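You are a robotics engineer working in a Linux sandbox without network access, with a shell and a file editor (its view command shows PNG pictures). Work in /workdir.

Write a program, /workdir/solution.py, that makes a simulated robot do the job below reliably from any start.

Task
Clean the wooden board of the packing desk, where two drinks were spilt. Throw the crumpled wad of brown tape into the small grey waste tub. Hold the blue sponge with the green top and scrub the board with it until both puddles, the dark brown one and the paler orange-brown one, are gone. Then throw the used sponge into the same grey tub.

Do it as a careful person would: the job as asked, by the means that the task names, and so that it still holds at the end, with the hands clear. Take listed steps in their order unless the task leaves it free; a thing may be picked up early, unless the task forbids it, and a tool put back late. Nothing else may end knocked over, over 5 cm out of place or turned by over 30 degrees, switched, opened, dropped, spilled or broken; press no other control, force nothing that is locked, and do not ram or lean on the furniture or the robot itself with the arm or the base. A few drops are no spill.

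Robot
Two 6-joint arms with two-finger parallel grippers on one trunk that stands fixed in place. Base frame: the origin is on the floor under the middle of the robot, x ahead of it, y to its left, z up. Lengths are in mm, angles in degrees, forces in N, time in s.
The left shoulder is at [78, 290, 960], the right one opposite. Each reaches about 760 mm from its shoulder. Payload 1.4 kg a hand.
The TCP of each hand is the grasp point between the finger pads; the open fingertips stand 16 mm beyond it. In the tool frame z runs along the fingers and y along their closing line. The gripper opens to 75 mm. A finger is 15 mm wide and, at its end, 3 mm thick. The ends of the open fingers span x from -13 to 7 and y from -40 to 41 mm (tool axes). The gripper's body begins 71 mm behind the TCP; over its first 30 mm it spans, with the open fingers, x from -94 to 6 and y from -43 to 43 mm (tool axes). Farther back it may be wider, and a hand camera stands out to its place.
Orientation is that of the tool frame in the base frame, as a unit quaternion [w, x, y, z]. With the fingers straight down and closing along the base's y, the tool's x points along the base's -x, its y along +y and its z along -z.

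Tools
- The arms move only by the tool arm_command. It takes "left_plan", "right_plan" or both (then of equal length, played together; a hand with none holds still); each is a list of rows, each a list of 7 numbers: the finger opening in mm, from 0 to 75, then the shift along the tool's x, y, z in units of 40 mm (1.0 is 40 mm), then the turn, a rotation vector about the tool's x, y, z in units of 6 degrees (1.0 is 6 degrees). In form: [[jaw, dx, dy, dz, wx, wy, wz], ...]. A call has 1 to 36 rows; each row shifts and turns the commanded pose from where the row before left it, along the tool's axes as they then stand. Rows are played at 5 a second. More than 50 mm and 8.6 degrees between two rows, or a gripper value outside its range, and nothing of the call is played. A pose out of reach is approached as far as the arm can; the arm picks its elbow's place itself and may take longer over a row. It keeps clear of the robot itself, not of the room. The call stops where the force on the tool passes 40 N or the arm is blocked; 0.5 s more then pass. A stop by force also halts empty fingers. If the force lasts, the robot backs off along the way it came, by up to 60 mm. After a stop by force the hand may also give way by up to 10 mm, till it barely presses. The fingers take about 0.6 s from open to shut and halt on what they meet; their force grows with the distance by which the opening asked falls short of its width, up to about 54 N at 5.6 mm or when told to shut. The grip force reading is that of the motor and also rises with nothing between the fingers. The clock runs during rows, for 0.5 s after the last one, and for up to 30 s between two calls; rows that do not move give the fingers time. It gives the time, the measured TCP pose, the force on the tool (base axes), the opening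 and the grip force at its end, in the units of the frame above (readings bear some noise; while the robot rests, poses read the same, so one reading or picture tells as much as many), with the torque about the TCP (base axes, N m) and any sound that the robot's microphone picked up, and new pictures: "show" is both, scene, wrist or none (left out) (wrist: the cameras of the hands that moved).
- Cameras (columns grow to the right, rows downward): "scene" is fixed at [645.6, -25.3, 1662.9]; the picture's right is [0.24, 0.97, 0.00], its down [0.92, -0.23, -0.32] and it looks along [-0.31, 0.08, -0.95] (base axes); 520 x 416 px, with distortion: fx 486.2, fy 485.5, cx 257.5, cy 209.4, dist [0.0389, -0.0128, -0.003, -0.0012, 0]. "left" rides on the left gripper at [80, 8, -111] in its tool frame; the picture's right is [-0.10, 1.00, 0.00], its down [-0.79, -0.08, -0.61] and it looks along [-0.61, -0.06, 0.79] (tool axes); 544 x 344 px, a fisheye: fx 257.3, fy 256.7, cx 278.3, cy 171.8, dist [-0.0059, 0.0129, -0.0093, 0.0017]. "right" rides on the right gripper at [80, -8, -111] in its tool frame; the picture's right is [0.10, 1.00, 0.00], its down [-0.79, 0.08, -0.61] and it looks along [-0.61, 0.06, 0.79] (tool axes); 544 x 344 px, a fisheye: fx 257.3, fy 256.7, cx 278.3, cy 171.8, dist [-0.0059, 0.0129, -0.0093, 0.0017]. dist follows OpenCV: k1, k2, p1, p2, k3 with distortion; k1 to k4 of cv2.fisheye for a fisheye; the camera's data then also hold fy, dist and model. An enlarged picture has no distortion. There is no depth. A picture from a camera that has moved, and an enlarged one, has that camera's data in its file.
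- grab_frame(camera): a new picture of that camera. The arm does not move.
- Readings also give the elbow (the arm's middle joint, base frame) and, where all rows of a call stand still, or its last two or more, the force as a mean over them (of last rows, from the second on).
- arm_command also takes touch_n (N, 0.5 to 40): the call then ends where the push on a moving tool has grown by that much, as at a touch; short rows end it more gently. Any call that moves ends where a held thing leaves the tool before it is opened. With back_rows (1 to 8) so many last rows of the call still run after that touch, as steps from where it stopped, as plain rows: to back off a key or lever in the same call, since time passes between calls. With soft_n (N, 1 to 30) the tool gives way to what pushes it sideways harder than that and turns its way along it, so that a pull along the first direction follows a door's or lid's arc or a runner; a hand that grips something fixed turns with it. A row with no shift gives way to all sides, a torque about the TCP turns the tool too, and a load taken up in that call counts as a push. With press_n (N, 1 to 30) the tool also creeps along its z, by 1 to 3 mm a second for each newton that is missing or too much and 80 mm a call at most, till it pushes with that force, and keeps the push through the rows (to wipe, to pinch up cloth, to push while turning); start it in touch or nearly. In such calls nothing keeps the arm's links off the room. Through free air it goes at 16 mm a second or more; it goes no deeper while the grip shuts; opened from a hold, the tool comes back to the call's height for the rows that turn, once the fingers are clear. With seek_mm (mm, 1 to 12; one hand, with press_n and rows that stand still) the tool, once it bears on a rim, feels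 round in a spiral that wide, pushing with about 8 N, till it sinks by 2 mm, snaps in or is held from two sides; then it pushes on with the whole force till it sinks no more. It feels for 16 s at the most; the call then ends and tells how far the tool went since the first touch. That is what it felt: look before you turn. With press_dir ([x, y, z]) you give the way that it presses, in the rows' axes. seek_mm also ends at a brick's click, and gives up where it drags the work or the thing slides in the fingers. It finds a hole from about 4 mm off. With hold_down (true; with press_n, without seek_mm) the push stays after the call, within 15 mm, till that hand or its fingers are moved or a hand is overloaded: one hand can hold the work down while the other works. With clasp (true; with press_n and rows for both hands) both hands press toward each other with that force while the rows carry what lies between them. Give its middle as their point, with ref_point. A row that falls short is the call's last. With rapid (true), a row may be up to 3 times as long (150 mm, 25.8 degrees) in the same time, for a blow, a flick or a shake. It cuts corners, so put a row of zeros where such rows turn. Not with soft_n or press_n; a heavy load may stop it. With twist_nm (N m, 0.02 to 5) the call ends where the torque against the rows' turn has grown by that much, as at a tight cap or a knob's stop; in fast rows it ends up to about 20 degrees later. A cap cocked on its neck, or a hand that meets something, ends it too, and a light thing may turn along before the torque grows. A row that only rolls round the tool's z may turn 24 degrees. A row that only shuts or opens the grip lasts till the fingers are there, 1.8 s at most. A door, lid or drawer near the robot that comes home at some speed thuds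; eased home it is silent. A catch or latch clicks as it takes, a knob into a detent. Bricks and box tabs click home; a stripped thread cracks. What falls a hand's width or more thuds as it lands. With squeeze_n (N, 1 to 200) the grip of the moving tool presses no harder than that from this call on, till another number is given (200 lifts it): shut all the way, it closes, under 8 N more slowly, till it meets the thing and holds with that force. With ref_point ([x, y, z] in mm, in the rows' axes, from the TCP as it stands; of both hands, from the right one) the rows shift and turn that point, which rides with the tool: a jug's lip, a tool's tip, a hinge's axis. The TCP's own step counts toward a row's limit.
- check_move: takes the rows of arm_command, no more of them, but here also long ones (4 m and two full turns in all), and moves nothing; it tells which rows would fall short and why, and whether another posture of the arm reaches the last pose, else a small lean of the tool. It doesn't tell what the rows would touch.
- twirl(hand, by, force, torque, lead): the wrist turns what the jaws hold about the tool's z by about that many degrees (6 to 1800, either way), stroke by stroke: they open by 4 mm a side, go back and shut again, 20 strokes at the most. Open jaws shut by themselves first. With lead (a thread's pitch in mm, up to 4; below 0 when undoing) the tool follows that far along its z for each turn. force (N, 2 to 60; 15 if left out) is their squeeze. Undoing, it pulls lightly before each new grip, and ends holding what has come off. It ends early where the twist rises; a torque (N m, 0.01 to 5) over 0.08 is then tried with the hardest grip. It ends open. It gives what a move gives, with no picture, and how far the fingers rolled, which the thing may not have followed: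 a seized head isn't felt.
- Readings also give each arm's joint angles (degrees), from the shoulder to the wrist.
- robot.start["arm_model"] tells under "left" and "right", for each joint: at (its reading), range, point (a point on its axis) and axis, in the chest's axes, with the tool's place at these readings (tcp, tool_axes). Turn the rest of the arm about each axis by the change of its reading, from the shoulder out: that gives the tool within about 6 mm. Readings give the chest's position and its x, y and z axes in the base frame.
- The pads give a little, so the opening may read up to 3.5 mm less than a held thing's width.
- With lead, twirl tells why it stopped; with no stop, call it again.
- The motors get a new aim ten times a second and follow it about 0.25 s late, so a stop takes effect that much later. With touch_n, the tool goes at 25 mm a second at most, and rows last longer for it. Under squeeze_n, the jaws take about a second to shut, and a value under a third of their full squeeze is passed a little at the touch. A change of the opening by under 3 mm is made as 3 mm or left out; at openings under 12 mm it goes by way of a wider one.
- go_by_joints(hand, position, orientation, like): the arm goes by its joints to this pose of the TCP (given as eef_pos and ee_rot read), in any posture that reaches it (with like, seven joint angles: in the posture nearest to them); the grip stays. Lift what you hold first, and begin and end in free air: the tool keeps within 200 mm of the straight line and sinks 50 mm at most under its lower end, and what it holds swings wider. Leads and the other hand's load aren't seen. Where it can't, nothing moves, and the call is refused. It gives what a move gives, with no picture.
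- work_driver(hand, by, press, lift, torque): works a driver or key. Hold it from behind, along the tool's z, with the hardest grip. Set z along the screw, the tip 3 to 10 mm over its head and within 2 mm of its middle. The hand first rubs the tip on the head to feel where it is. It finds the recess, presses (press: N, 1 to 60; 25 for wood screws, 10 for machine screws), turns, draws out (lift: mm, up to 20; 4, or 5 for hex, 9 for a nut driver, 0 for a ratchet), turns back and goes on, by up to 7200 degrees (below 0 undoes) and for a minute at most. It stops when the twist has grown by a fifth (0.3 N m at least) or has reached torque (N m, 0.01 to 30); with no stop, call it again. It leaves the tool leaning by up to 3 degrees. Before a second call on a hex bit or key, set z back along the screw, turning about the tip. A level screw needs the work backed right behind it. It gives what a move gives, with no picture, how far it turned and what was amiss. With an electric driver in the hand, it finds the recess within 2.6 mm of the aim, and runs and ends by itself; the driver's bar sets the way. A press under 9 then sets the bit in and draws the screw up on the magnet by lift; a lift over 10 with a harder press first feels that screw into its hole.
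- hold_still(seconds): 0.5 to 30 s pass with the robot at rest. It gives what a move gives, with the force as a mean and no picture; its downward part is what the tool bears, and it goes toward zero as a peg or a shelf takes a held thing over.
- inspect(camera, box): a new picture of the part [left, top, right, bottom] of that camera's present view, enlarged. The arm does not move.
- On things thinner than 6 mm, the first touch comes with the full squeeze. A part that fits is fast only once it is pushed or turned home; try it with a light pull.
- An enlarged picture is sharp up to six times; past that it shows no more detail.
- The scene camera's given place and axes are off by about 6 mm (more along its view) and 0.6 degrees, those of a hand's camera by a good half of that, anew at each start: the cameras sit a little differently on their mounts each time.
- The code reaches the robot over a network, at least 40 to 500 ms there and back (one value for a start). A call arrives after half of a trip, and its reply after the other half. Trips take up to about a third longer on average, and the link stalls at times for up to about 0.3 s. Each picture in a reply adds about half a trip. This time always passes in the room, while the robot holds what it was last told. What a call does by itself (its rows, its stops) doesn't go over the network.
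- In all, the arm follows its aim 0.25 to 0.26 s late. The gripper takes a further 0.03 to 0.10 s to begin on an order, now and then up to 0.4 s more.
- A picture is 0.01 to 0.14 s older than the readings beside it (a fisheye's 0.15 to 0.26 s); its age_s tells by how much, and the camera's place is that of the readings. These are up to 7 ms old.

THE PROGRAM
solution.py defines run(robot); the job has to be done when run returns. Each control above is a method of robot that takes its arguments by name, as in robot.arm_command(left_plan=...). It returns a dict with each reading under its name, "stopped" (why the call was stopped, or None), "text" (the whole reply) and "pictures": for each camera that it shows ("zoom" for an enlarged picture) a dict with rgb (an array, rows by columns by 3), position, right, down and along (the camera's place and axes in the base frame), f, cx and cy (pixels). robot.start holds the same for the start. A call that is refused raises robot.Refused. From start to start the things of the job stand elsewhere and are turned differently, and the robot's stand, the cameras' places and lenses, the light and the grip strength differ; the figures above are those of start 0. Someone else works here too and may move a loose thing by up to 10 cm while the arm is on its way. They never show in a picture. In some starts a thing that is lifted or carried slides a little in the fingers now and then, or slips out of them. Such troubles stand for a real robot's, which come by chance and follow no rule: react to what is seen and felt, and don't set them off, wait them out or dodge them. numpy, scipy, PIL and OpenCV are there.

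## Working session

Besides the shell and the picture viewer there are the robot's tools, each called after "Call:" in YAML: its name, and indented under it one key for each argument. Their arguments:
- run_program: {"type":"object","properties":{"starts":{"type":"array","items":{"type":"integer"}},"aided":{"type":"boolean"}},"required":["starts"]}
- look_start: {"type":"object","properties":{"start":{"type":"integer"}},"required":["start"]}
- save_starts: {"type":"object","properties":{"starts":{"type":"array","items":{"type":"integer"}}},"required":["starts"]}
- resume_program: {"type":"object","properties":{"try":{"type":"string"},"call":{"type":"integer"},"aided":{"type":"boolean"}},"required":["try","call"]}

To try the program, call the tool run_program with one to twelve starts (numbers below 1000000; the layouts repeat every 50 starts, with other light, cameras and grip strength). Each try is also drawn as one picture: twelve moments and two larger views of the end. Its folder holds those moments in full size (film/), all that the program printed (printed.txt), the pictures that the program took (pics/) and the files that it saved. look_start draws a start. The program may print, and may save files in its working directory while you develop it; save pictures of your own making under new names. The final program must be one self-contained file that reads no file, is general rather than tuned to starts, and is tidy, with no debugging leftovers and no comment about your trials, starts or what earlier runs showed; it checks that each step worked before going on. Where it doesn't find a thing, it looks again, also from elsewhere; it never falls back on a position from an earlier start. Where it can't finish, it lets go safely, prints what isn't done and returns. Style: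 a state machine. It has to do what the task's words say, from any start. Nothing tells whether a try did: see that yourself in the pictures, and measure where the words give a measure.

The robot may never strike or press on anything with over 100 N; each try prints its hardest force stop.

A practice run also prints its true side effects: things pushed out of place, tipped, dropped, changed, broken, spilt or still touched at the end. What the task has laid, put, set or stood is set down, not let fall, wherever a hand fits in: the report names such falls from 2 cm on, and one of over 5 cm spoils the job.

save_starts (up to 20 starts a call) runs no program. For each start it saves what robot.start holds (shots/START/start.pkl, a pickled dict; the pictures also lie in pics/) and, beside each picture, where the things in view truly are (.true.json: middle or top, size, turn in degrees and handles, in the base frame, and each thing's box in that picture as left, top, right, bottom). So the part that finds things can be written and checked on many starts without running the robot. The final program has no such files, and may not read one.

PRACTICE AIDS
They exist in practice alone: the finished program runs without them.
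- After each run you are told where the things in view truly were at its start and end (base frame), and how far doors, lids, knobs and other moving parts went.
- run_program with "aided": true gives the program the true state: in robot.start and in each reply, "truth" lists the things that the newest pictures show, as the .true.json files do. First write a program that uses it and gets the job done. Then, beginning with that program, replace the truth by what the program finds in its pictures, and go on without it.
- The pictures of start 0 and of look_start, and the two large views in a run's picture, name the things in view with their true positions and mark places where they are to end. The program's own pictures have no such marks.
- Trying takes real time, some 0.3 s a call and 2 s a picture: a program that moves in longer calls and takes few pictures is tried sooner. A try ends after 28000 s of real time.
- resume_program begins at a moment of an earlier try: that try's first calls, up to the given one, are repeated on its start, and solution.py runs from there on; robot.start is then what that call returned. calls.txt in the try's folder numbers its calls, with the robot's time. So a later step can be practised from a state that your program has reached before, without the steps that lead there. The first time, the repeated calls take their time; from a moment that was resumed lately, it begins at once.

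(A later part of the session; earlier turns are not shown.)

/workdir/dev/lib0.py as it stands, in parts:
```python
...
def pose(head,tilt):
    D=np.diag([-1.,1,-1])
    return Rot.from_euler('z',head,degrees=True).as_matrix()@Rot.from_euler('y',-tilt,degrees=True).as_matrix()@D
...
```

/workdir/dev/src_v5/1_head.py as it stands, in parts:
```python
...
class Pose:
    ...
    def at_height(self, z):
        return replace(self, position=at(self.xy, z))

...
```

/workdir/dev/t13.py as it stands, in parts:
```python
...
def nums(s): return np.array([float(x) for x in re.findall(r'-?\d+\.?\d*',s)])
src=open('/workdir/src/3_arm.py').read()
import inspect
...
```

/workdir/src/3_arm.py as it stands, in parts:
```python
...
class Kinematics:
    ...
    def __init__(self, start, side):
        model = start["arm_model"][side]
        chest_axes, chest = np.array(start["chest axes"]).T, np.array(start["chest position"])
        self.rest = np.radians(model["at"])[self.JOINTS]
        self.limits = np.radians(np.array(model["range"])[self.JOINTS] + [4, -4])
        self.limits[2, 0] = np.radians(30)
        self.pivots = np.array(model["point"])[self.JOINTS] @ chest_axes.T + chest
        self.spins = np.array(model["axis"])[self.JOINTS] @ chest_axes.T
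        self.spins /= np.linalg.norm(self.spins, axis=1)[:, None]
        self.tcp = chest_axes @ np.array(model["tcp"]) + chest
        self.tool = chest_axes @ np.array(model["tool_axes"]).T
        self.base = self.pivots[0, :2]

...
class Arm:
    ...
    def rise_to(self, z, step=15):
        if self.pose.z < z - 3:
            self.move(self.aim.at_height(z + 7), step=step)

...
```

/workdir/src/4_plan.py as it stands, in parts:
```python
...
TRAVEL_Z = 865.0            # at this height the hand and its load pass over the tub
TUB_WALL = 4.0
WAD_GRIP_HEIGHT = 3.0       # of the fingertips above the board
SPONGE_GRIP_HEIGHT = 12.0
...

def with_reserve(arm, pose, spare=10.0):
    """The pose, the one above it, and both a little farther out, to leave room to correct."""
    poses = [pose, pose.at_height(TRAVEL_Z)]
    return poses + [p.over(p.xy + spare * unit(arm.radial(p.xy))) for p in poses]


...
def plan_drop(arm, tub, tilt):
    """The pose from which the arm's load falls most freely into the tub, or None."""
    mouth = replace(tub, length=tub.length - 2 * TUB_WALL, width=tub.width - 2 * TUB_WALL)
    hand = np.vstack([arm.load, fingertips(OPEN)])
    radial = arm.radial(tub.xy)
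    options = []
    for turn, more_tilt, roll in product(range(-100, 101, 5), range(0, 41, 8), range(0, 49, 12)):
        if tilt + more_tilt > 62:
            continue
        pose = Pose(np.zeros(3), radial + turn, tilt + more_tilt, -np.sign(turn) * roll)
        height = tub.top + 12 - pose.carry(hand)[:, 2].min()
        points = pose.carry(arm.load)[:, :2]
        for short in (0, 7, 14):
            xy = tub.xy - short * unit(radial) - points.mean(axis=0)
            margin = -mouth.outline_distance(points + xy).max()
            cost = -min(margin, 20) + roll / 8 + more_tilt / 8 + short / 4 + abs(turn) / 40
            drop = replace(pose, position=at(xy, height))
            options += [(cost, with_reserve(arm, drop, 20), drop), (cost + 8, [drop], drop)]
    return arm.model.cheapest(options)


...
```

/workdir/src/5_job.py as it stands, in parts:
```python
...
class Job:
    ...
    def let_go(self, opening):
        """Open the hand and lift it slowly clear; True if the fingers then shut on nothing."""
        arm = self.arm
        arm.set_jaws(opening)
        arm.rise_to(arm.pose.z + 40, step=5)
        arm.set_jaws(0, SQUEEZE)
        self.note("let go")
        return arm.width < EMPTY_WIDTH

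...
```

```bash
cd /workdir && python3 - <<'E'
def sub(p,old,new):
    s=open(p).read(); assert s.count(old)==1,(p,old,s.count(old)); open(p,'w').write(s.replace(old,new))
sub('src/3_arm.py','''        self.limits[2, 0] = np.radians(30)
''','''        self.limits[2, 0], self.limits[3, 1] = np.radians([30, 75])     # elbow and wrist pitch
''')
sub('src/4_plan.py','''def with_reserve(arm, pose, spare=10.0):
    """The pose, the one above it, and both a little farther out, to leave room to correct."""
    poses = [pose, pose.at_height(TRAVEL_Z)]
''','''def with_reserve(arm, pose, spare=10.0):
    """The pose, the one above it, and both a little farther out, to leave room to correct."""
    poses = [pose, pose.at_height(max(TRAVEL_Z, pose.z + RELEASE_LIFT))]
''')
sub('src/4_plan.py','''TUB_WALL = 4.0
''','''RELEASE_LIFT = 35.0         # by which the hand rises from what it has let go
TUB_WALL = 4.0
''')
sub('src/4_plan.py','''            options += [(cost, with_reserve(arm, drop, 20), drop), (cost + 8, [drop], drop)]
''','''            options += [(cost + (20 - spare) / 2, with_reserve(arm, drop, spare), drop) for spare in (20, 10, 0)]
''')
sub('src/5_job.py','arm.rise_to(arm.pose.z + 40, step=5)','arm.rise_to(arm.pose.z + RELEASE_LIFT, step=5)')
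E
cd dev && python3 t3.py
```

```text
0 r:36 sk-0 [25. 10.] o48 a6 c12 wm31 | hand [-19.  25.   0.] cr0 -> [412. 179.] 54 | r559 rel10 [10. 45.  0.] m16 res1 3s
1 r:2 sk4 [25.  0.] o56 a0 c31 wm22 | direct 9 turn 33 | r564 rel-69 [-70.  45.  12.] m12 res1 2s
2 r:6 sk1 [25.  0.] o56 a0 c22 wm33 | hand [-21.  25.   0.] cr0 -> [448. 155.] 50 | r602 rel-0 [ 0. 45.  0.] m16 res1 3s
3 r:6 sk4 [25.  0.] o56 a0 c52 wm33 | hand [-57.  25.   0.] cr0 -> [323. 213.] -117 | r616 rel-2 [ 0. 45.  0.] m15 res1 3s
4 r:1 sk-1 [25.  0.] o56 a0 c59 wm25 | hand [-40.  25.   0.] cr0 -> [448. 167.] 50 | r686 rel-74 [-75.  45.  48.] m14 res1 3s
5 r:5 sk2 [25.  0.] o56 a0 c16 wm29 | direct 22 turn 62 | r582 rel16 [15. 45.  0.] m15 res1 2s
6 r:2 sk-1 [25.  0.] o56 a0 c65 wm25 | direct 7 turn -2 | r662 rel-71 [-70.  45.  48.] m14 res1 3s
7 r:1 sk-1 [25.  0.] o56 a0 c41 wm32 | direct 7 turn -9 | r594 rel6 [ 5. 45.  0.] m15 res1 2s
8 r:4 sk-0 [35.  0.] o56 a0 c25 wm23 | hand [-9. 25.  0.] cr0 -> [399. 205.] 26 | r673 rel-78 [-80.  45.  48.] m13 res1 3s
9 r:0 sk-2 [25.  0.] o56 a0 c22 wm32 | hand [-84.  32.   0.] cr0 -> [412. 143.] 52 | r649 rel8 [10. 53.  0.] m13 res1 4s
10 r:0 sk-1 [25.  0.] o56 a0 c19 wm22 | hand [88. 25.  0.] cr0 -> [422. 182.] 23 | r599 rel-75 [-75.  45.  24.] m12 res1 3s
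11 r:10 sk-5 [35.  0.] o56 a0 c15 wm32 | hand [-78.  25.   0.] cr0 -> [364. 168.] 42 | r662 rel-1 [ 0. 53.  0.] m14 res1 3s
12 r:3 sk2 [25.  0.] o56 a0 c75 wm24 | direct 20 turn -36 | r648 rel-71 [-70.  45.  48.] m14 res1 2s
13 r:1 sk3 [25.  0.] o56 a0 c39 wm32 | hand [-45.  25.   0.] cr0 -> [365. 215.] 59 | r619 rel4 [ 5. 45.  0.] m15 res1 3s
14 r:3 sk-4 [25.  0.] o56 a0 c60 wm23 | hand [-64.  25.   0.] cr0 -> [460. 144.] 48 | r651 rel-77 [-75.  45.  48.] m13 res1 3s
15 r:6 sk-1 [25.  0.] o56 a0 c32 wm32 | hand [-26.  25.   0.] cr0 -> [423. -47.] 35 | r569 rel5 [ 5. 45.  0.] m16 res1 3s
16 r:1 sk2 [25.  0.] o56 a0 c24 wm24 | hand [-78.  25.   0.] cr0 -> [395. 177.] -125 | r625 rel-78 [-75.  45.  48.] m12 res1 3s
17 r:11 sk7 [35.  0.] o57 a0 c12 wm23 | direct 10 turn 37 | r636 rel-70 [-70.  45.  48.] m14 res1 3s
18 r:6 sk1 [25.  0.] o56 a0 c34 wm21 | direct 7 turn 2 | r544 rel-88 [-85.  53.  24.] m12 res1 3s
19 r:4 sk-1 [25.  0.] o56 a0 c78 wm24 | direct 8 turn -12 | r655 rel-66 [-65.  45.  48.] m13 res1 3s
20 r:1 sk-0 [25.  0.] o56 a0 c35 wm24 | hand [-48.  25.   0.] cr0 -> [472. 132.] 46 | r637 rel-73 [-75.  45.  48.] m13 res1 3s
21 r:70 sk6 [ 25. -10.] o48 a6 c4 wm31 | direct 9 turn -25 | r543 rel7 [ 5. 45.  0.] m15 res1 2s
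22 r:38 sk30 [35.  0.] o64 a0 c11 wm24 | direct 9 turn -26 | r624 rel-77 [-75.  45.  48.] m12 res1 2s
23 r:4 sk2 [25.  0.] o56 a0 c53 wm32 | direct 8 turn 16 | r574 rel2 [ 0. 45.  0.] m15 res1 2s
24 r:16 sk-0 [25. 10.] o56 a0 c27 wm27 | hand [-95.  25.  12.] cr0 -> [436. 167.] 51 | r688 rel22 [20. 61.  0.] m13 res1 3s
25 r:25 sk25 [35.  0.] o62 a0 c12 wm23 | direct 16 turn 71 | r576 rel-76 [-75.  45.  24.] m11 res1 2s
26 r:1 sk4 [25.  0.] o56 a0 c25 wm22 | direct 7 turn -8 | r601 rel-75 [-75.  45.  24.] m12 res1 2s
27 r:5 sk-1 [25.  0.] o56 a0 c59 wm23 | hand [-17.  25.   0.] cr0 -> [484. 144.] 46 | r625 rel-78 [-75.  45.  48.] m12 res1 2s
28 r:2 sk-4 [25.  0.] o56 a0 c41 wm30 | direct 8 turn -22 | r626 rel22 [20. 45.  0.] m15 res1 2s
29 r:5 sk-1 [25.  0.] o56 a0 c40 wm28 | hand [71. 25.  0.] cr0 -> [507. 121.] 28 | r664 rel30 [30. 61.  0.] m13 res1 3s
30 r:6 sk-1 [25.  0.] o56 a0 c35 wm22 | hand [-46.  25.   0.] cr0 -> [377. 143.] 54 | r597 rel-69 [-65.  53.  12.] m12 res1 3s
31 r:31 sk-3 [ 45. -10.] o56 a0 c12 wm22 | hand [-48.  25.   0.] cr0 -> [398. 122.] 21 | r685 rel-74 [-75.  45.  48.] m14 res1 4s
32 r:2 sk-1 [25.  0.] o56 a0 c25 wm30 | hand [-24.  25.   0.] cr0 -> [401. 203.] 56 | r655 rel20 [20. 53.  0.] m14 res1 3s
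33 r:1 sk-2 [25.  0.] o56 a0 c32 wm28 | hand [-40.  25.   0.] cr0 -> [388. 131.] 53 | r573 rel28 [25. 45.  0.] m14 res1 3s
34 r:2 sk-1 [25.  0.] o56 a0 c41 wm22 | direct 11 turn -52 | r590 rel-72 [-70.  45.  24.] m11 res1 3s
35 r:9 sk9 [35.  0.] o57 a0 c12 wm22 | hand [-64.  25.   0.] cr0 -> [413. 191.] 54 | r616 rel-82 [-80.  45.  48.] m13 res1 3s
36 r:16 sk-14 [35.  0.] o58 a0 c47 wm24 | direct 8 turn 11 | r693 rel-68 [-70.  45.  48.] m13 res1 3s
37 r:33 sk8 [ 25. -10.] o45 a0 c12 wm30 | hand [-69.  25.   0.] cr0 -> [484. 108.] 44 | r609 rel8 [10. 45.  0.] m15 res1 4s
38 r:2 sk1 [25.  0.] o56 a0 c40 wm22 | hand [-62.  25.   0.] cr0 -> [422. 110.] 18 | r576 rel-76 [-75.  45.  24.] m11 res1 3s
39 r:16 sk3 [ 25. -10.] o56 a0 c12 wm23 | direct 8 turn 16 | r594 rel-71 [-70.  45.  24.] m11 res1 3s
```

```bash
cd /workdir && ls && wc -l src/*.py && cat src/1_head.py src/2_vision.py
```

```text
__pycache__
dev
pics
runs
shots
solution.py
src
start0
view
  146 src/1_head.py
  420 src/2_vision.py
  275 src/3_arm.py
  178 src/4_plan.py
  475 src/5_job.py
   39 src/9_debug.py
 1533 total
"""Clean the packing desk: bin the tape wad, scrub both puddles away, bin the sponge.

A state machine (see Job.run).  The scene camera finds the things and checks the
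result of each step; the hand cameras guide the last centimetres.  Lengths are in
mm and angles in degrees, in the robot's base frame, unless a name says otherwise.
"""
from dataclasses import dataclass, replace
from itertools import product

import cv2
import numpy as np
from scipy.optimize import least_squares
from scipy.spatial.transform import Rotation

BOARD_Z = 750.0
WORK_AREA = (200.0, 860.0, -380.0, 440.0)    # x and y limits of what the arms can reach
UP = np.array([0.0, 0.0, 1.0])


# --------------------------------------------------------------------------- geometry

def unit(angle):
    return np.array([np.cos(np.radians(angle)), np.sin(np.radians(angle))])


def bearing(vector):
    return float(np.degrees(np.arctan2(vector[1], vector[0])))


def wrap(angle, period=360.0):
    return (angle + period / 2) % period - period / 2


def at(xy, z):
    return np.array([xy[0], xy[1], z], float)


FINGERS_DOWN = np.diag([-1.0, 1.0, -1.0])


@dataclass
class Pose:
    """Fingers down, leaning forward by tilt, rolled about the forward line, facing heading."""
    position: np.ndarray
    heading: float
    tilt: float
    roll: float = 0.0

    @classmethod
    def of(cls, position, axes):
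        pitch, roll, heading = Rotation.from_matrix(axes @ FINGERS_DOWN).as_euler("yxz", degrees=True)
        return cls(np.array(position, float), heading, -pitch, roll)

    @property
    def angles(self):
        return np.array([self.heading, self.tilt, self.roll], float)

    @property
    def axes(self):
        lean = Rotation.from_euler("yxz", [-self.tilt, self.roll, self.heading], degrees=True)
        return lean.as_matrix() @ FINGERS_DOWN

    @property
    def xy(self):
        return self.position[:2]

    @property
    def z(self):
        return self.position[2]

    def at_height(self, z):
        return replace(self, position=at(self.xy, z))

    def over(self, xy):
        return replace(self, position=at(xy, self.z))

    def shifted(self, offset):
        return replace(self, position=self.position + offset)

    def toward(self, other, share):
        return Pose(self.position + share * (other.position - self.position),
                    *(self.angles + share * (other.angles - self.angles)))

    def carry(self, tool_points):
        """Points of the tool frame in the base frame."""
        return self.position + tool_points @ self.axes.T

    def in_tool(self, points):
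        return (points - self.position) @ self.axes


@dataclass
class Box:
    """A thing that stands on the board, as an upright box with rounded corners."""
    xy: np.ndarray
    yaw: float              # of the long side
    length: float
    width: float
    height: float
    corner: float
    profile: tuple = ((0, 0), (1, 0))     # (share of the height, inset of the outline there)
    foot: float = BOARD_Z

    @property
    def middle(self):
        return at(self.xy, self.foot + self.height / 2)

    @property
    def top(self):
        return self.foot + self.height

    @property
    def axes(self):
        return np.array([unit(self.yaw), unit(self.yaw + 90)])

    def shifted(self, offset):
        return replace(self, xy=self.xy + offset[:2], foot=self.foot + offset[2])

    def surface(self):
        """Points whose hull is the thing."""
        angles = np.radians([quarter + a for quarter in (0, 90, 180, 270) for a in (1, 30, 60, 89)])
        outward = np.column_stack([np.cos(angles), np.sin(angles)])
        inner = np.sign(outward) * (np.array([self.length, self.width]) / 2 - self.corner)
        return np.vstack([
            np.column_stack([self.xy + (inner + (self.corner - inset) * outward) @ self.axes,
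                             np.full(len(angles), self.foot + share * self.height)])
            for share, inset in self.profile])

    def outline_distance(self, points):
        """Signed distance to the outline as seen from above; negative inside."""
        local = np.abs((np.asarray(points)[..., :2] - self.xy) @ self.axes.T)
        beyond = local - (np.array([self.length, self.width]) / 2 - self.corner)
        return (np.linalg.norm(np.maximum(beyond, 0), axis=-1)
                + np.minimum(beyond.max(axis=-1), 0) - self.corner)

    def distance(self, points):
        side = self.outline_distance(points)
        above = np.asarray(points)[..., 2] - self.top
        return (np.hypot(np.maximum(side, 0), np.maximum(above, 0))
                + np.minimum(np.maximum(side, above), 0))


TUB = Box(np.zeros(2), 0.0, 130.0, 100.0, 60.0, 14.0, ((0, 5), (1, 0)))
SPONGE = Box(np.zeros(2), 0.0, 90.0, 60.0, 32.0, 8.0)
GREEN_LAYER = replace(SPONGE, height=8.0, foot=SPONGE.top - 8.0)
WAD = Box(np.zeros(2), 0.0, 50.0, 26.0, 20.0, 12.0, ((0, 10), (0.5, 0), (1, 10)))


# ----------------------------------------------------------------------------- vision

PALE_WOOD = np.array([0.07, 0.11, 5.1])     # logarithms of red/green, green/blue and green


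def fisheye_radius(picture, angle):
    return angle * np.polyval([*picture["dist"][3::-1], 1.0], angle ** 2)


def project(picture, points):
    """Columns and rows at which a picture shows these points."""
    offset = np.asarray(points, float) - picture["position"]
    x, y, z = (offset @ np.asarray(picture[axis]) for axis in ("right", "down", "along"))
    if picture.get("model") == "fisheye":
        radius = np.hypot(x, y) + 1e-9
        scale = fisheye_radius(picture, np.minimum(np.arctan2(radius, z), 1.5)) / radius
        u, v = x * scale, y * scale
    else:
        u, v = x / np.maximum(z, 1e-3), y / np.maximum(z, 1e-3)
        if picture.get("dist") is not None:
            k1, k2, p1, p2, k3 = picture["dist"]
            r2 = np.minimum(u * u + v * v, 1.5)
            scale = np.polyval([k3, k2, k1, 1.0], r2)
            u, v = (u * scale + 2 * p1 * u * v + p2 * (r2 + 2 * u * u),
                    v * scale + 2 * p2 * u * v + p1 * (r2 + 2 * v * v))
    return picture["cx"] + picture["f"] * u, picture["cy"] + picture.get("fy", picture["f"]) * v


def around(xy, reach):
    return xy[0] - reach, xy[0] + reach, xy[1] - reach, xy[1] + reach


def hull_distance(corners, points):
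    """Signed distance of points in a plane to the hull of the corners; negative inside."""
    hull = corners[cv2.convexHull(corners.astype("f4"), returnPoints=False).ravel()]
    normals = (np.roll(hull, -1, axis=0) - hull)[:, ::-1] * [1, -1]
    normals /= np.linalg.norm(normals, axis=1, keepdims=True) + 1e-9
    return (points @ normals.T - (hull * normals).sum(axis=1)).max(axis=1)


@dataclass
class Fit:
    box: Box
    misfit: float       # mean distance between the outline that was seen and the box's
    upright: np.ndarray     # the direction in which the box is seen to stand

    @property
    def lean(self):
        return float(np.degrees(np.arccos(min(1.0, self.upright[2]))))


class View:
    """A grid of sight lines from one camera, with colours told relative to the wood's."""
    HEIGHT_PLAY = 0.0       # how far the board's height and slope, as seen, may be off
    LEAN_PLAY = 0.0

    def __init__(self, picture, rays, rgb, seen, cell):
        self.camera = np.asarray(picture["position"], float)
        self.rays, self.rgb, self.seen, self.cell = rays, rgb, seen, cell
        log = np.log(rgb + 4)
        colour = np.dstack([log[..., 0] - log[..., 1], log[..., 1] - log[..., 2], log[..., 1]])
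        self.wood_colour = self._wood_colour(colour, picture.get("wood_colour"))
        self.red, self.yellow, self.light = np.moveaxis(colour - self.wood_colour, 2, 0)
        self.glare = rgb[..., 0] > 250
        warmth = self.red + self.yellow
        self.brown = np.where(seen, warmth + 0.3 * np.minimum(self.light, 0), 0)
        self.wood = seen & (self.light > -0.9) & (np.abs(self.red) < 0.13) & (
            (np.abs(warmth) < 0.2) | self.glare & (warmth < 0))
        self.green = (seen & (self.yellow - self.red > 0.1) & (self.red < -0.2) & (self.yellow > -0.22)
                      & (self.light < -0.1))
        self.tape = seen & (self.red > 0.12)
        self.blue = seen & (self.red < -0.25) & (self.yellow < -0.35)
        self.grey = (seen & (warmth + 0.15 * self.light < -0.22) & ~self.glare
                     & (self.red > -0.45) & (self.yellow > -0.55))

    def _wood_colour(self, colour, known):
        """The commonest light colour below the camera, near the one that this camera showed before."""
        wood, play = (PALE_WOOD, 0.3) if known is None else (known, 0.09)
        samples = colour[self.seen & (self.rays[..., 2] < -0.1) & (self.rgb[..., 0] < 250) & (colour[..., 2] > 4.1)]
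        for radius in (play, 0.07, 0.05):
            near = samples[np.linalg.norm(samples[:, :2] - wood[:2], axis=1) < radius]
            if len(near) > 50:
                wood = np.median(near[near[:, 2] > np.percentile(near[:, 2], 80) - 0.35], axis=0)
        return wood

    def _morph(self, mask, operation, size):
        n = 2 * max(1, round(size / self.cell / 2)) + 1
        disc = cv2.getStructuringElement(cv2.MORPH_ELLIPSE, (n, n))
        return cv2.morphologyEx(mask.astype("u1"), operation, disc) > 0

    def opened(self, mask, size):
        return self._morph(mask, cv2.MORPH_OPEN, size)

    def closed(self, mask, size):
        return self._morph(mask, cv2.MORPH_CLOSE, size)

    def grown(self, mask, margin):
        return self._morph(mask, cv2.MORPH_DILATE, 2 * margin)

    @staticmethod
    def filled(mask):
        outlines = cv2.findContours(mask.astype("u1"), cv2.RETR_EXTERNAL, cv2.CHAIN_APPROX_NONE)[0]
        return cv2.drawContours(np.zeros(mask.shape, "u1"), outlines, -1, 1, cv2.FILLED) > 0

    def _polygon(self, cells):
        corners = cv2.convexHull(np.round(cells[:, ::-1]).astype("i4"))
        return cv2.fillConvexPoly(np.zeros(self.seen.shape, "u1"), corners, 1) > 0

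    def hull(self, mask):
        return self._polygon(np.argwhere(mask))

    def silhouette(self, points):
        return self._polygon(self.cells_of(points))

    def patches(self, mask, least_area):
        """The mask's connected patches, largest first."""
        _, labels, stats, _ = cv2.connectedComponentsWithStats(mask.astype("u1"))
        areas = stats[1:, cv2.CC_STAT_AREA] * self.cell ** 2
        return [labels == k + 1 for k in np.argsort(-areas) if areas[k] >= least_area]

    def meets(self, rays, z):
        """Where these sight lines pass the height z."""
        falls = np.minimum(rays[..., 2:], -0.02)
        return self.camera[:2] + rays[..., :2] * (z - self.camera[2]) / falls

    def outline(self, patch, hidden):
        """The sight lines along a patch's edge, but for where something may hide more of it."""
        known = cv2.erode((self.seen & ~hidden).astype("u1"), np.ones((7, 7), "u1"), borderValue=0)
        patch = self.filled(patch)
        inner = cv2.erode(patch.astype("u1"), cv2.getStructuringElement(cv2.MORPH_CROSS, (3, 3)))
        return self.rays[patch & (inner == 0) & (known > 0)]

    def fit(self, rays, guesses):
        """Move a box, from the best of these guesses, until the sight lines graze it."""
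        if len(rays) < 20:
            return None
        rays = rays[::max(1, len(rays) // 150)]
        sight = rays.mean(axis=0) / np.linalg.norm(rays.mean(axis=0))
        plane = np.linalg.svd(sight[None])[2][1:].T
        distance = np.linalg.norm(guesses[0].middle - self.camera)

        def flat(directions):
            return distance * (directions @ plane) / np.maximum(directions @ sight, 0.05)[:, None]

        def turn(p):
            return Rotation.from_euler("zxy", [p[2], *(self.LEAN_PLAY * p[4:])], degrees=True)

        def misses(p, guess, surface):
            middle = guess.middle + [p[0], p[1], self.HEIGHT_PLAY * p[3]]
            return hull_distance(flat(turn(p).apply(surface) + middle - self.camera), targets) + self.cell / 2

        def errors(p, guess, surface):
            """Edges well outside the box hardly count: they may be those of other things."""
            miss = misses(p, guess, surface) / 1.5
            miss = np.where(miss > 0, miss / np.hypot(1, miss / 2), np.arcsinh(miss))
            return np.append(6 * miss / np.sqrt(len(rays)), p / [25, 25, 12, 1, 1, 1])

        targets = flat(rays)
        shapes = [(guess, guess.surface() - guess.middle) for guess in guesses]
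        results = [least_squares(errors, np.zeros(6), args=shape, max_nfev=40, x_scale=[5, 5, 5, 1, 1, 1])
                   for shape in shapes]
        best = int(np.argmin([result.cost for result in results]))
        p, guess = results[best].x, guesses[best]
        box = replace(guess, xy=guess.xy + p[:2], yaw=guess.yaw + p[2], foot=guess.foot + self.HEIGHT_PLAY * p[3])
        return Fit(box, float(np.minimum(np.abs(misses(p, *shapes[best])), 10).mean()), turn(p).apply(UP))

    def fit_patch(self, patch, shape, hidden, turns=(0, 45, 90, 135)):
        """The shape fitted to a patch; None if too little of the patch's edge is in sight."""
        rays = self.outline(patch, hidden)
        if len(rays) * self.cell < 0.8 * (shape.length + shape.width):
            return None
        xy = self.meets(self.rays[patch].mean(axis=0), shape.middle[2])
        return self.fit(rays, [replace(shape, xy=xy, yaw=shape.yaw + turn) for turn in turns])


def best_fit(fits, tolerance):
    return min((fit for fit in fits if fit and fit.misfit < tolerance), key=lambda fit: fit.misfit, default=None)


def green_layer_of(sponge):
    return replace(GREEN_LAYER, xy=sponge.xy, yaw=sponge.yaw, foot=sponge.top - GREEN_LAYER.height)


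def sponge_under(layer):
    return replace(SPONGE, xy=layer.xy, yaw=layer.yaw, foot=layer.top - SPONGE.height)


@dataclass
class Patch:
    """A brown patch on the board."""
    points: np.ndarray
    area: float
    strength: float

    @property
    def xy(self):
        return self.points.mean(axis=0)

    @property
    def axes(self):
        """Its narrow and its long direction, as columns."""
        return np.linalg.eigh(np.cov(self.points.T))[1]

    @property
    def width(self):
        return np.ptp(self.points @ self.axes[:, 0])


class Map(View):
    """A picture from well above, laid flat on the board."""

    def __init__(self, picture, area=WORK_AREA, cell=1.5):
        self.origin = np.array([area[0], area[2]], float)
        x, y = np.meshgrid(np.arange(area[0], area[1], cell), np.arange(area[2], area[3], cell),
                           indexing="ij")
        self.xy = np.dstack([x, y])
        places = np.dstack([x, y, np.full_like(x, BOARD_Z)])
        u, v = project(picture, places)
        rows, columns = picture["rgb"].shape[:2]
        seen = (u > 1) & (u < columns - 2) & (v > 1) & (v < rows - 2)
        if picture.get("model") == "fisheye":
            seen &= np.hypot(u - picture["cx"], v - picture["cy"]) < picture["f"]
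        rgb = cv2.remap(cv2.GaussianBlur(picture["rgb"].astype("f4"), (0, 0), 0.6),
                        u.astype("f4"), v.astype("f4"), cv2.INTER_LINEAR)
        rays = places - picture["position"]
        super().__init__(picture, rays / np.linalg.norm(rays, axis=2, keepdims=True), rgb, seen, cell)
        self.board = self._board()

    def _board(self):
        """The convex outline of the wood, and so of the board with all that stands on it."""
        patches = self.patches(self.opened(self.wood, 14), 1500)
        if not patches:
            return np.zeros_like(self.seen)
        return self.hull(np.any([p for p in patches if p.sum() > 0.2 * patches[0].sum()], axis=0))

    def cells_of(self, points):
        return (self.meets(points - self.camera, BOARD_Z) - self.origin) / self.cell

    def sample(self, layer, places):
        cells = np.round((np.asarray(places)[..., :2] - self.origin) / self.cell).astype(int)
        cells = np.clip(cells, 0, np.array(layer.shape[:2]) - 1)
        return layer[cells[..., 0], cells[..., 1]]

    def depth_in(self, mask):
        """For each cell, how far inside the mask it lies."""
        padded = np.pad(mask.astype("u1"), 1)
        return cv2.distanceTransform(padded, cv2.DIST_L2, 5)[1:-1, 1:-1] * self.cell

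    def room(self, ignored=None):
        """For each cell, how far the bare wood reaches around it."""
        free = self.wood & (np.abs(self.brown) < 0.1)
        if ignored:
            free |= self.grown(self.silhouette(ignored.surface()), 12)
        return self.depth_in(self.closed(free, 4))

    def shows_all_of(self, box):
        depths = self.depth_in(self.seen)[self.silhouette(box.surface())]
        return len(depths) > 0 and depths.min() > 3

    def find_tub(self):
        grey = self.board & self.grey
        lit = self.opened(grey & (self.light > -0.9), 20)
        grey &= (self.light > -1.5) | self.grown(lit, 25)
        patches = [patch for patch in self.patches(self.opened(self.closed(grey, 4), 20), 10000)
                   if lit[patch].mean() > 0.1]
        fits = [self.fit_patch(patch, TUB, ~self.board) for patch in patches[:4]]
        fit = best_fit([fit for fit in fits if fit and self.shows_all_of(fit.box)], 4.2)
        return fit and fit.box

    def find_sponge(self):
        """The sponge, found by its green layer."""
        patches = self.patches(self.opened(self.closed(self.green, 4), 8), 2500)
        fit = best_fit([self.fit_patch(patch, GREEN_LAYER, ~self.seen) for patch in patches[:4]], 5.0)
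        return fit and sponge_under(fit.box)

    def packaging(self):
        """The red-orange cartons and pouches, with their labels."""
        orange = self.seen & (self.red > 0.33) & (self.red > self.yellow + 0.04)
        hulls = [self.hull(patch) for patch in self.patches(self.closed(orange, 8), 700)]
        return np.any(hulls + [np.zeros_like(orange)], axis=0)

    def against_wood(self, layer, reach=35):
        """A layer less the level that it has on the clean wood nearby."""
        weight = self.opened(self.wood & (np.abs(self.brown) < 0.15), 8).astype("f4")

        def blur(values):
            return cv2.GaussianBlur(values.astype("f4"), (0, 0), reach / self.cell)

        for _ in range(3):
            difference = layer - blur(layer * weight) / (blur(weight) + 1e-3)
            spread = np.median(np.abs(difference[weight > 0])) if weight.any() else 0
            weight = weight * (np.abs(difference) < 0.01 + 5 * spread)
        return difference

    def brown_patches(self):
        """Brown patches with wood around them: the puddles and the wad."""
        brown, light = self.against_wood(self.brown), self.against_wood(self.light)
        usable = (self.seen & self.grown(self.board, 6) & (light > -1.7)
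                  & ~self.grown(self.packaging(), 8))
        tinted = usable & (brown > 0.075) & (self.red > -0.02)
        glint = usable & (light > 0.17) & self.grown(tinted, 20)
        mask = self.closed(tinted, 4) | self.closed(glint | tinted & self.grown(glint, 12), 12)
        found = []
        for patch in self.patches(self.opened(self.filled(mask), 6), 150):
            ring = self.grown(patch, 14) & ~self.grown(patch, 5) & self.seen
            coloured = patch & tinted
            if (self.wood[ring].mean() > 0.35 and coloured.sum() > 0.08 * patch.sum()
                    and np.median((self.red - self.yellow)[coloured]) < 0.08):
                found.append(Patch(self.xy[patch], patch.sum() * self.cell ** 2,
                                   float(np.percentile(brown[coloured], 90))))
        return found

    def wad_among(self, patches):
        for patch in patches:
            if patch.strength > 0.33 and 350 < patch.area < 1700 and patch.width < 42:
                xy = self.meets(at(patch.xy, BOARD_Z) - self.camera, WAD.middle[2])
                return replace(WAD, xy=xy, yaw=bearing(patch.axes[:, 1]))
        return None

    def tub_has_moved(self, tub, before, arm=None):
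        """Whether wood shows where the tub stood, or the tub where wood was."""
        place = self.silhouette(tub.surface())
        left = place & self.wood & ~before.wood
        taken = before.wood & self.grey & ~self.wood & self.grown(place, 40) & ~place
        if arm is not None:
            in_the_way = self.grown(self.silhouette(arm), 25)
            left &= ~(in_the_way & self.glare)      # the white forearm looks like glaring wood
            taken &= ~in_the_way
        return bool(self.patches(self.opened(left | taken, 6), 300))

    def shows_in_tub(self, tub, colour, least_area):
        """Whether a patch of this colour lies within the tub's rim."""
        place = self.silhouette(tub.surface())
        return any(place[patch].mean() > 0.93
                   for patch in self.patches(self.opened(colour, 4), least_area))

    def held_sponge_shift(self, whole, layer, reach=45):
        """From where the held sponge and its green layer are thought to be to where they are seen.

        The hand hides much of it, so this is the least shift that covers the green and spares the wood.
        """
        def overlap(seen, shape):
            padded = np.pad(self.opened(seen, 3), reach).astype("f4")
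            return cv2.matchTemplate(padded, shape.astype("f4"), cv2.TM_CCORR)

        shifts = self.cell * (np.moveaxis(np.indices((2 * reach + 1,) * 2), 0, 2) - reach)
        score = self.cell ** 2 * (overlap(self.green, self.grown(self.silhouette(layer), 2))
                                  - 0.5 * overlap(self.wood, self.depth_in(self.silhouette(whole)) > 8))
        best = np.argmax(score - 0.5 * (shifts ** 2).sum(axis=2))
        return shifts.reshape(-1, 2)[best] * (self.camera[2] - layer[:, 2].mean()) / (self.camera[2] - BOARD_Z)

    def footprint(self, points, margin):
        return self.grown(self.silhouette(np.column_stack([points, np.full(len(points), BOARD_Z)])), margin)

    def tint(self):
        return cv2.GaussianBlur(self.against_wood(self.brown, 60).astype("f4"), (0, 0), 1.5 / self.cell)

    def residue(self, puddle, before):
        """The places in and around a puddle that are still stained; None if it is not in plain view."""
        bare = self.wood | (self.brown > 0)
        if bare[self.footprint(puddle, 3)].mean() < 0.98:
            return None
        figure = before.wood & ~self.footprint(puddle, 5) & ~self.grown(before.tint() > 0.07, 5)
        tint = self.tint() - np.where(figure, np.maximum(before.tint(), 0), 0)
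        zone = self.footprint(puddle, 55) & (self.depth_in(self.filled(bare)) > 5)
        zone &= ~self.grown(self.packaging(), 8)
        grain = 1.5 * np.median(np.abs(tint[zone]))
        patches = self.patches(zone & (tint > np.clip(4 * grain, 0.022, 0.04)), 12)
        self.dbg = tint, zone, grain  # dbg
        return self.xy[np.any(patches, axis=0)] if patches else np.empty((0, 2))


class CloseUp(View):
    """A hand camera's picture of what is near the fingers."""
    HEIGHT_PLAY = 10.0
    LEAN_PLAY = 4.0

    def __init__(self, picture, in_the_way):
        self.picture = picture
        rows, columns = np.indices(picture["rgb"].shape[:2])
        x, y = (columns - picture["cx"]) / picture["f"], (rows - picture["cy"]) / picture["fy"]
        radius = np.hypot(x, y) + 1e-9
        table = np.linspace(0, 1.5, 300)
        angle = np.interp(radius, fisheye_radius(picture, table), table)
        rays = (np.dstack([x * np.sin(angle) / radius, y * np.sin(angle) / radius, np.cos(angle)])
                @ np.array([picture["right"], picture["down"], picture["along"]]))
        rgb = cv2.GaussianBlur(picture["rgb"].astype("f4"), (0, 0), 1.0)
        super().__init__(picture, rays, rgb, radius < 1.0, 0.6)
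        self.hidden = self.grown(np.any([self.silhouette(part) for part in in_the_way], axis=0), 1.5)

    def cells_of(self, points):
        return np.column_stack(project(self.picture, points)[::-1])

    def _patches_at(self, mask, box, reach, least_area):
        zone = self.grown(self.silhouette(box.surface()), reach / 2)
        mask = self.opened(self.closed(mask & ~self.hidden, 3), 3)
        return [patch for patch in self.patches(mask, least_area) if zone[patch].any()]

    def find_wad(self, expected, reach):
        """The brown patch of the wad's size that lies nearest to where it is expected."""
        found = []
        for patch in self._patches_at(self.tape, expected, reach, 100):
            places = self.meets(self.rays[patch], expected.middle[2])
            wad = replace(expected, xy=self.meets(self.rays[patch].mean(axis=0), expected.middle[2]),
                          yaw=bearing(Patch(places, 0, 0).axes[:, 1]))
            size = patch.sum() / self.silhouette(wad.surface()).sum()
            if 0.3 < size < 1.8 and np.linalg.norm(wad.xy - expected.xy) < reach:
                found.append(wad)
        return min(found, key=lambda wad: np.linalg.norm(wad.xy - expected.xy), default=None)

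    def find_sponge(self, expected, reach):
        layer = green_layer_of(expected)
        fits = [self.fit_patch(patch, layer, self.hidden, (0, -20, 20))
                for patch in self._patches_at(self.green, layer, reach, 200)]
        self.fits = fits  # dbg
        fit = best_fit([fit for fit in fits if fit and fit.lean < 12
                        and np.linalg.norm(fit.box.middle - layer.middle) < reach], 1.5)
        return fit and replace(fit, box=sponge_under(fit.box))
```

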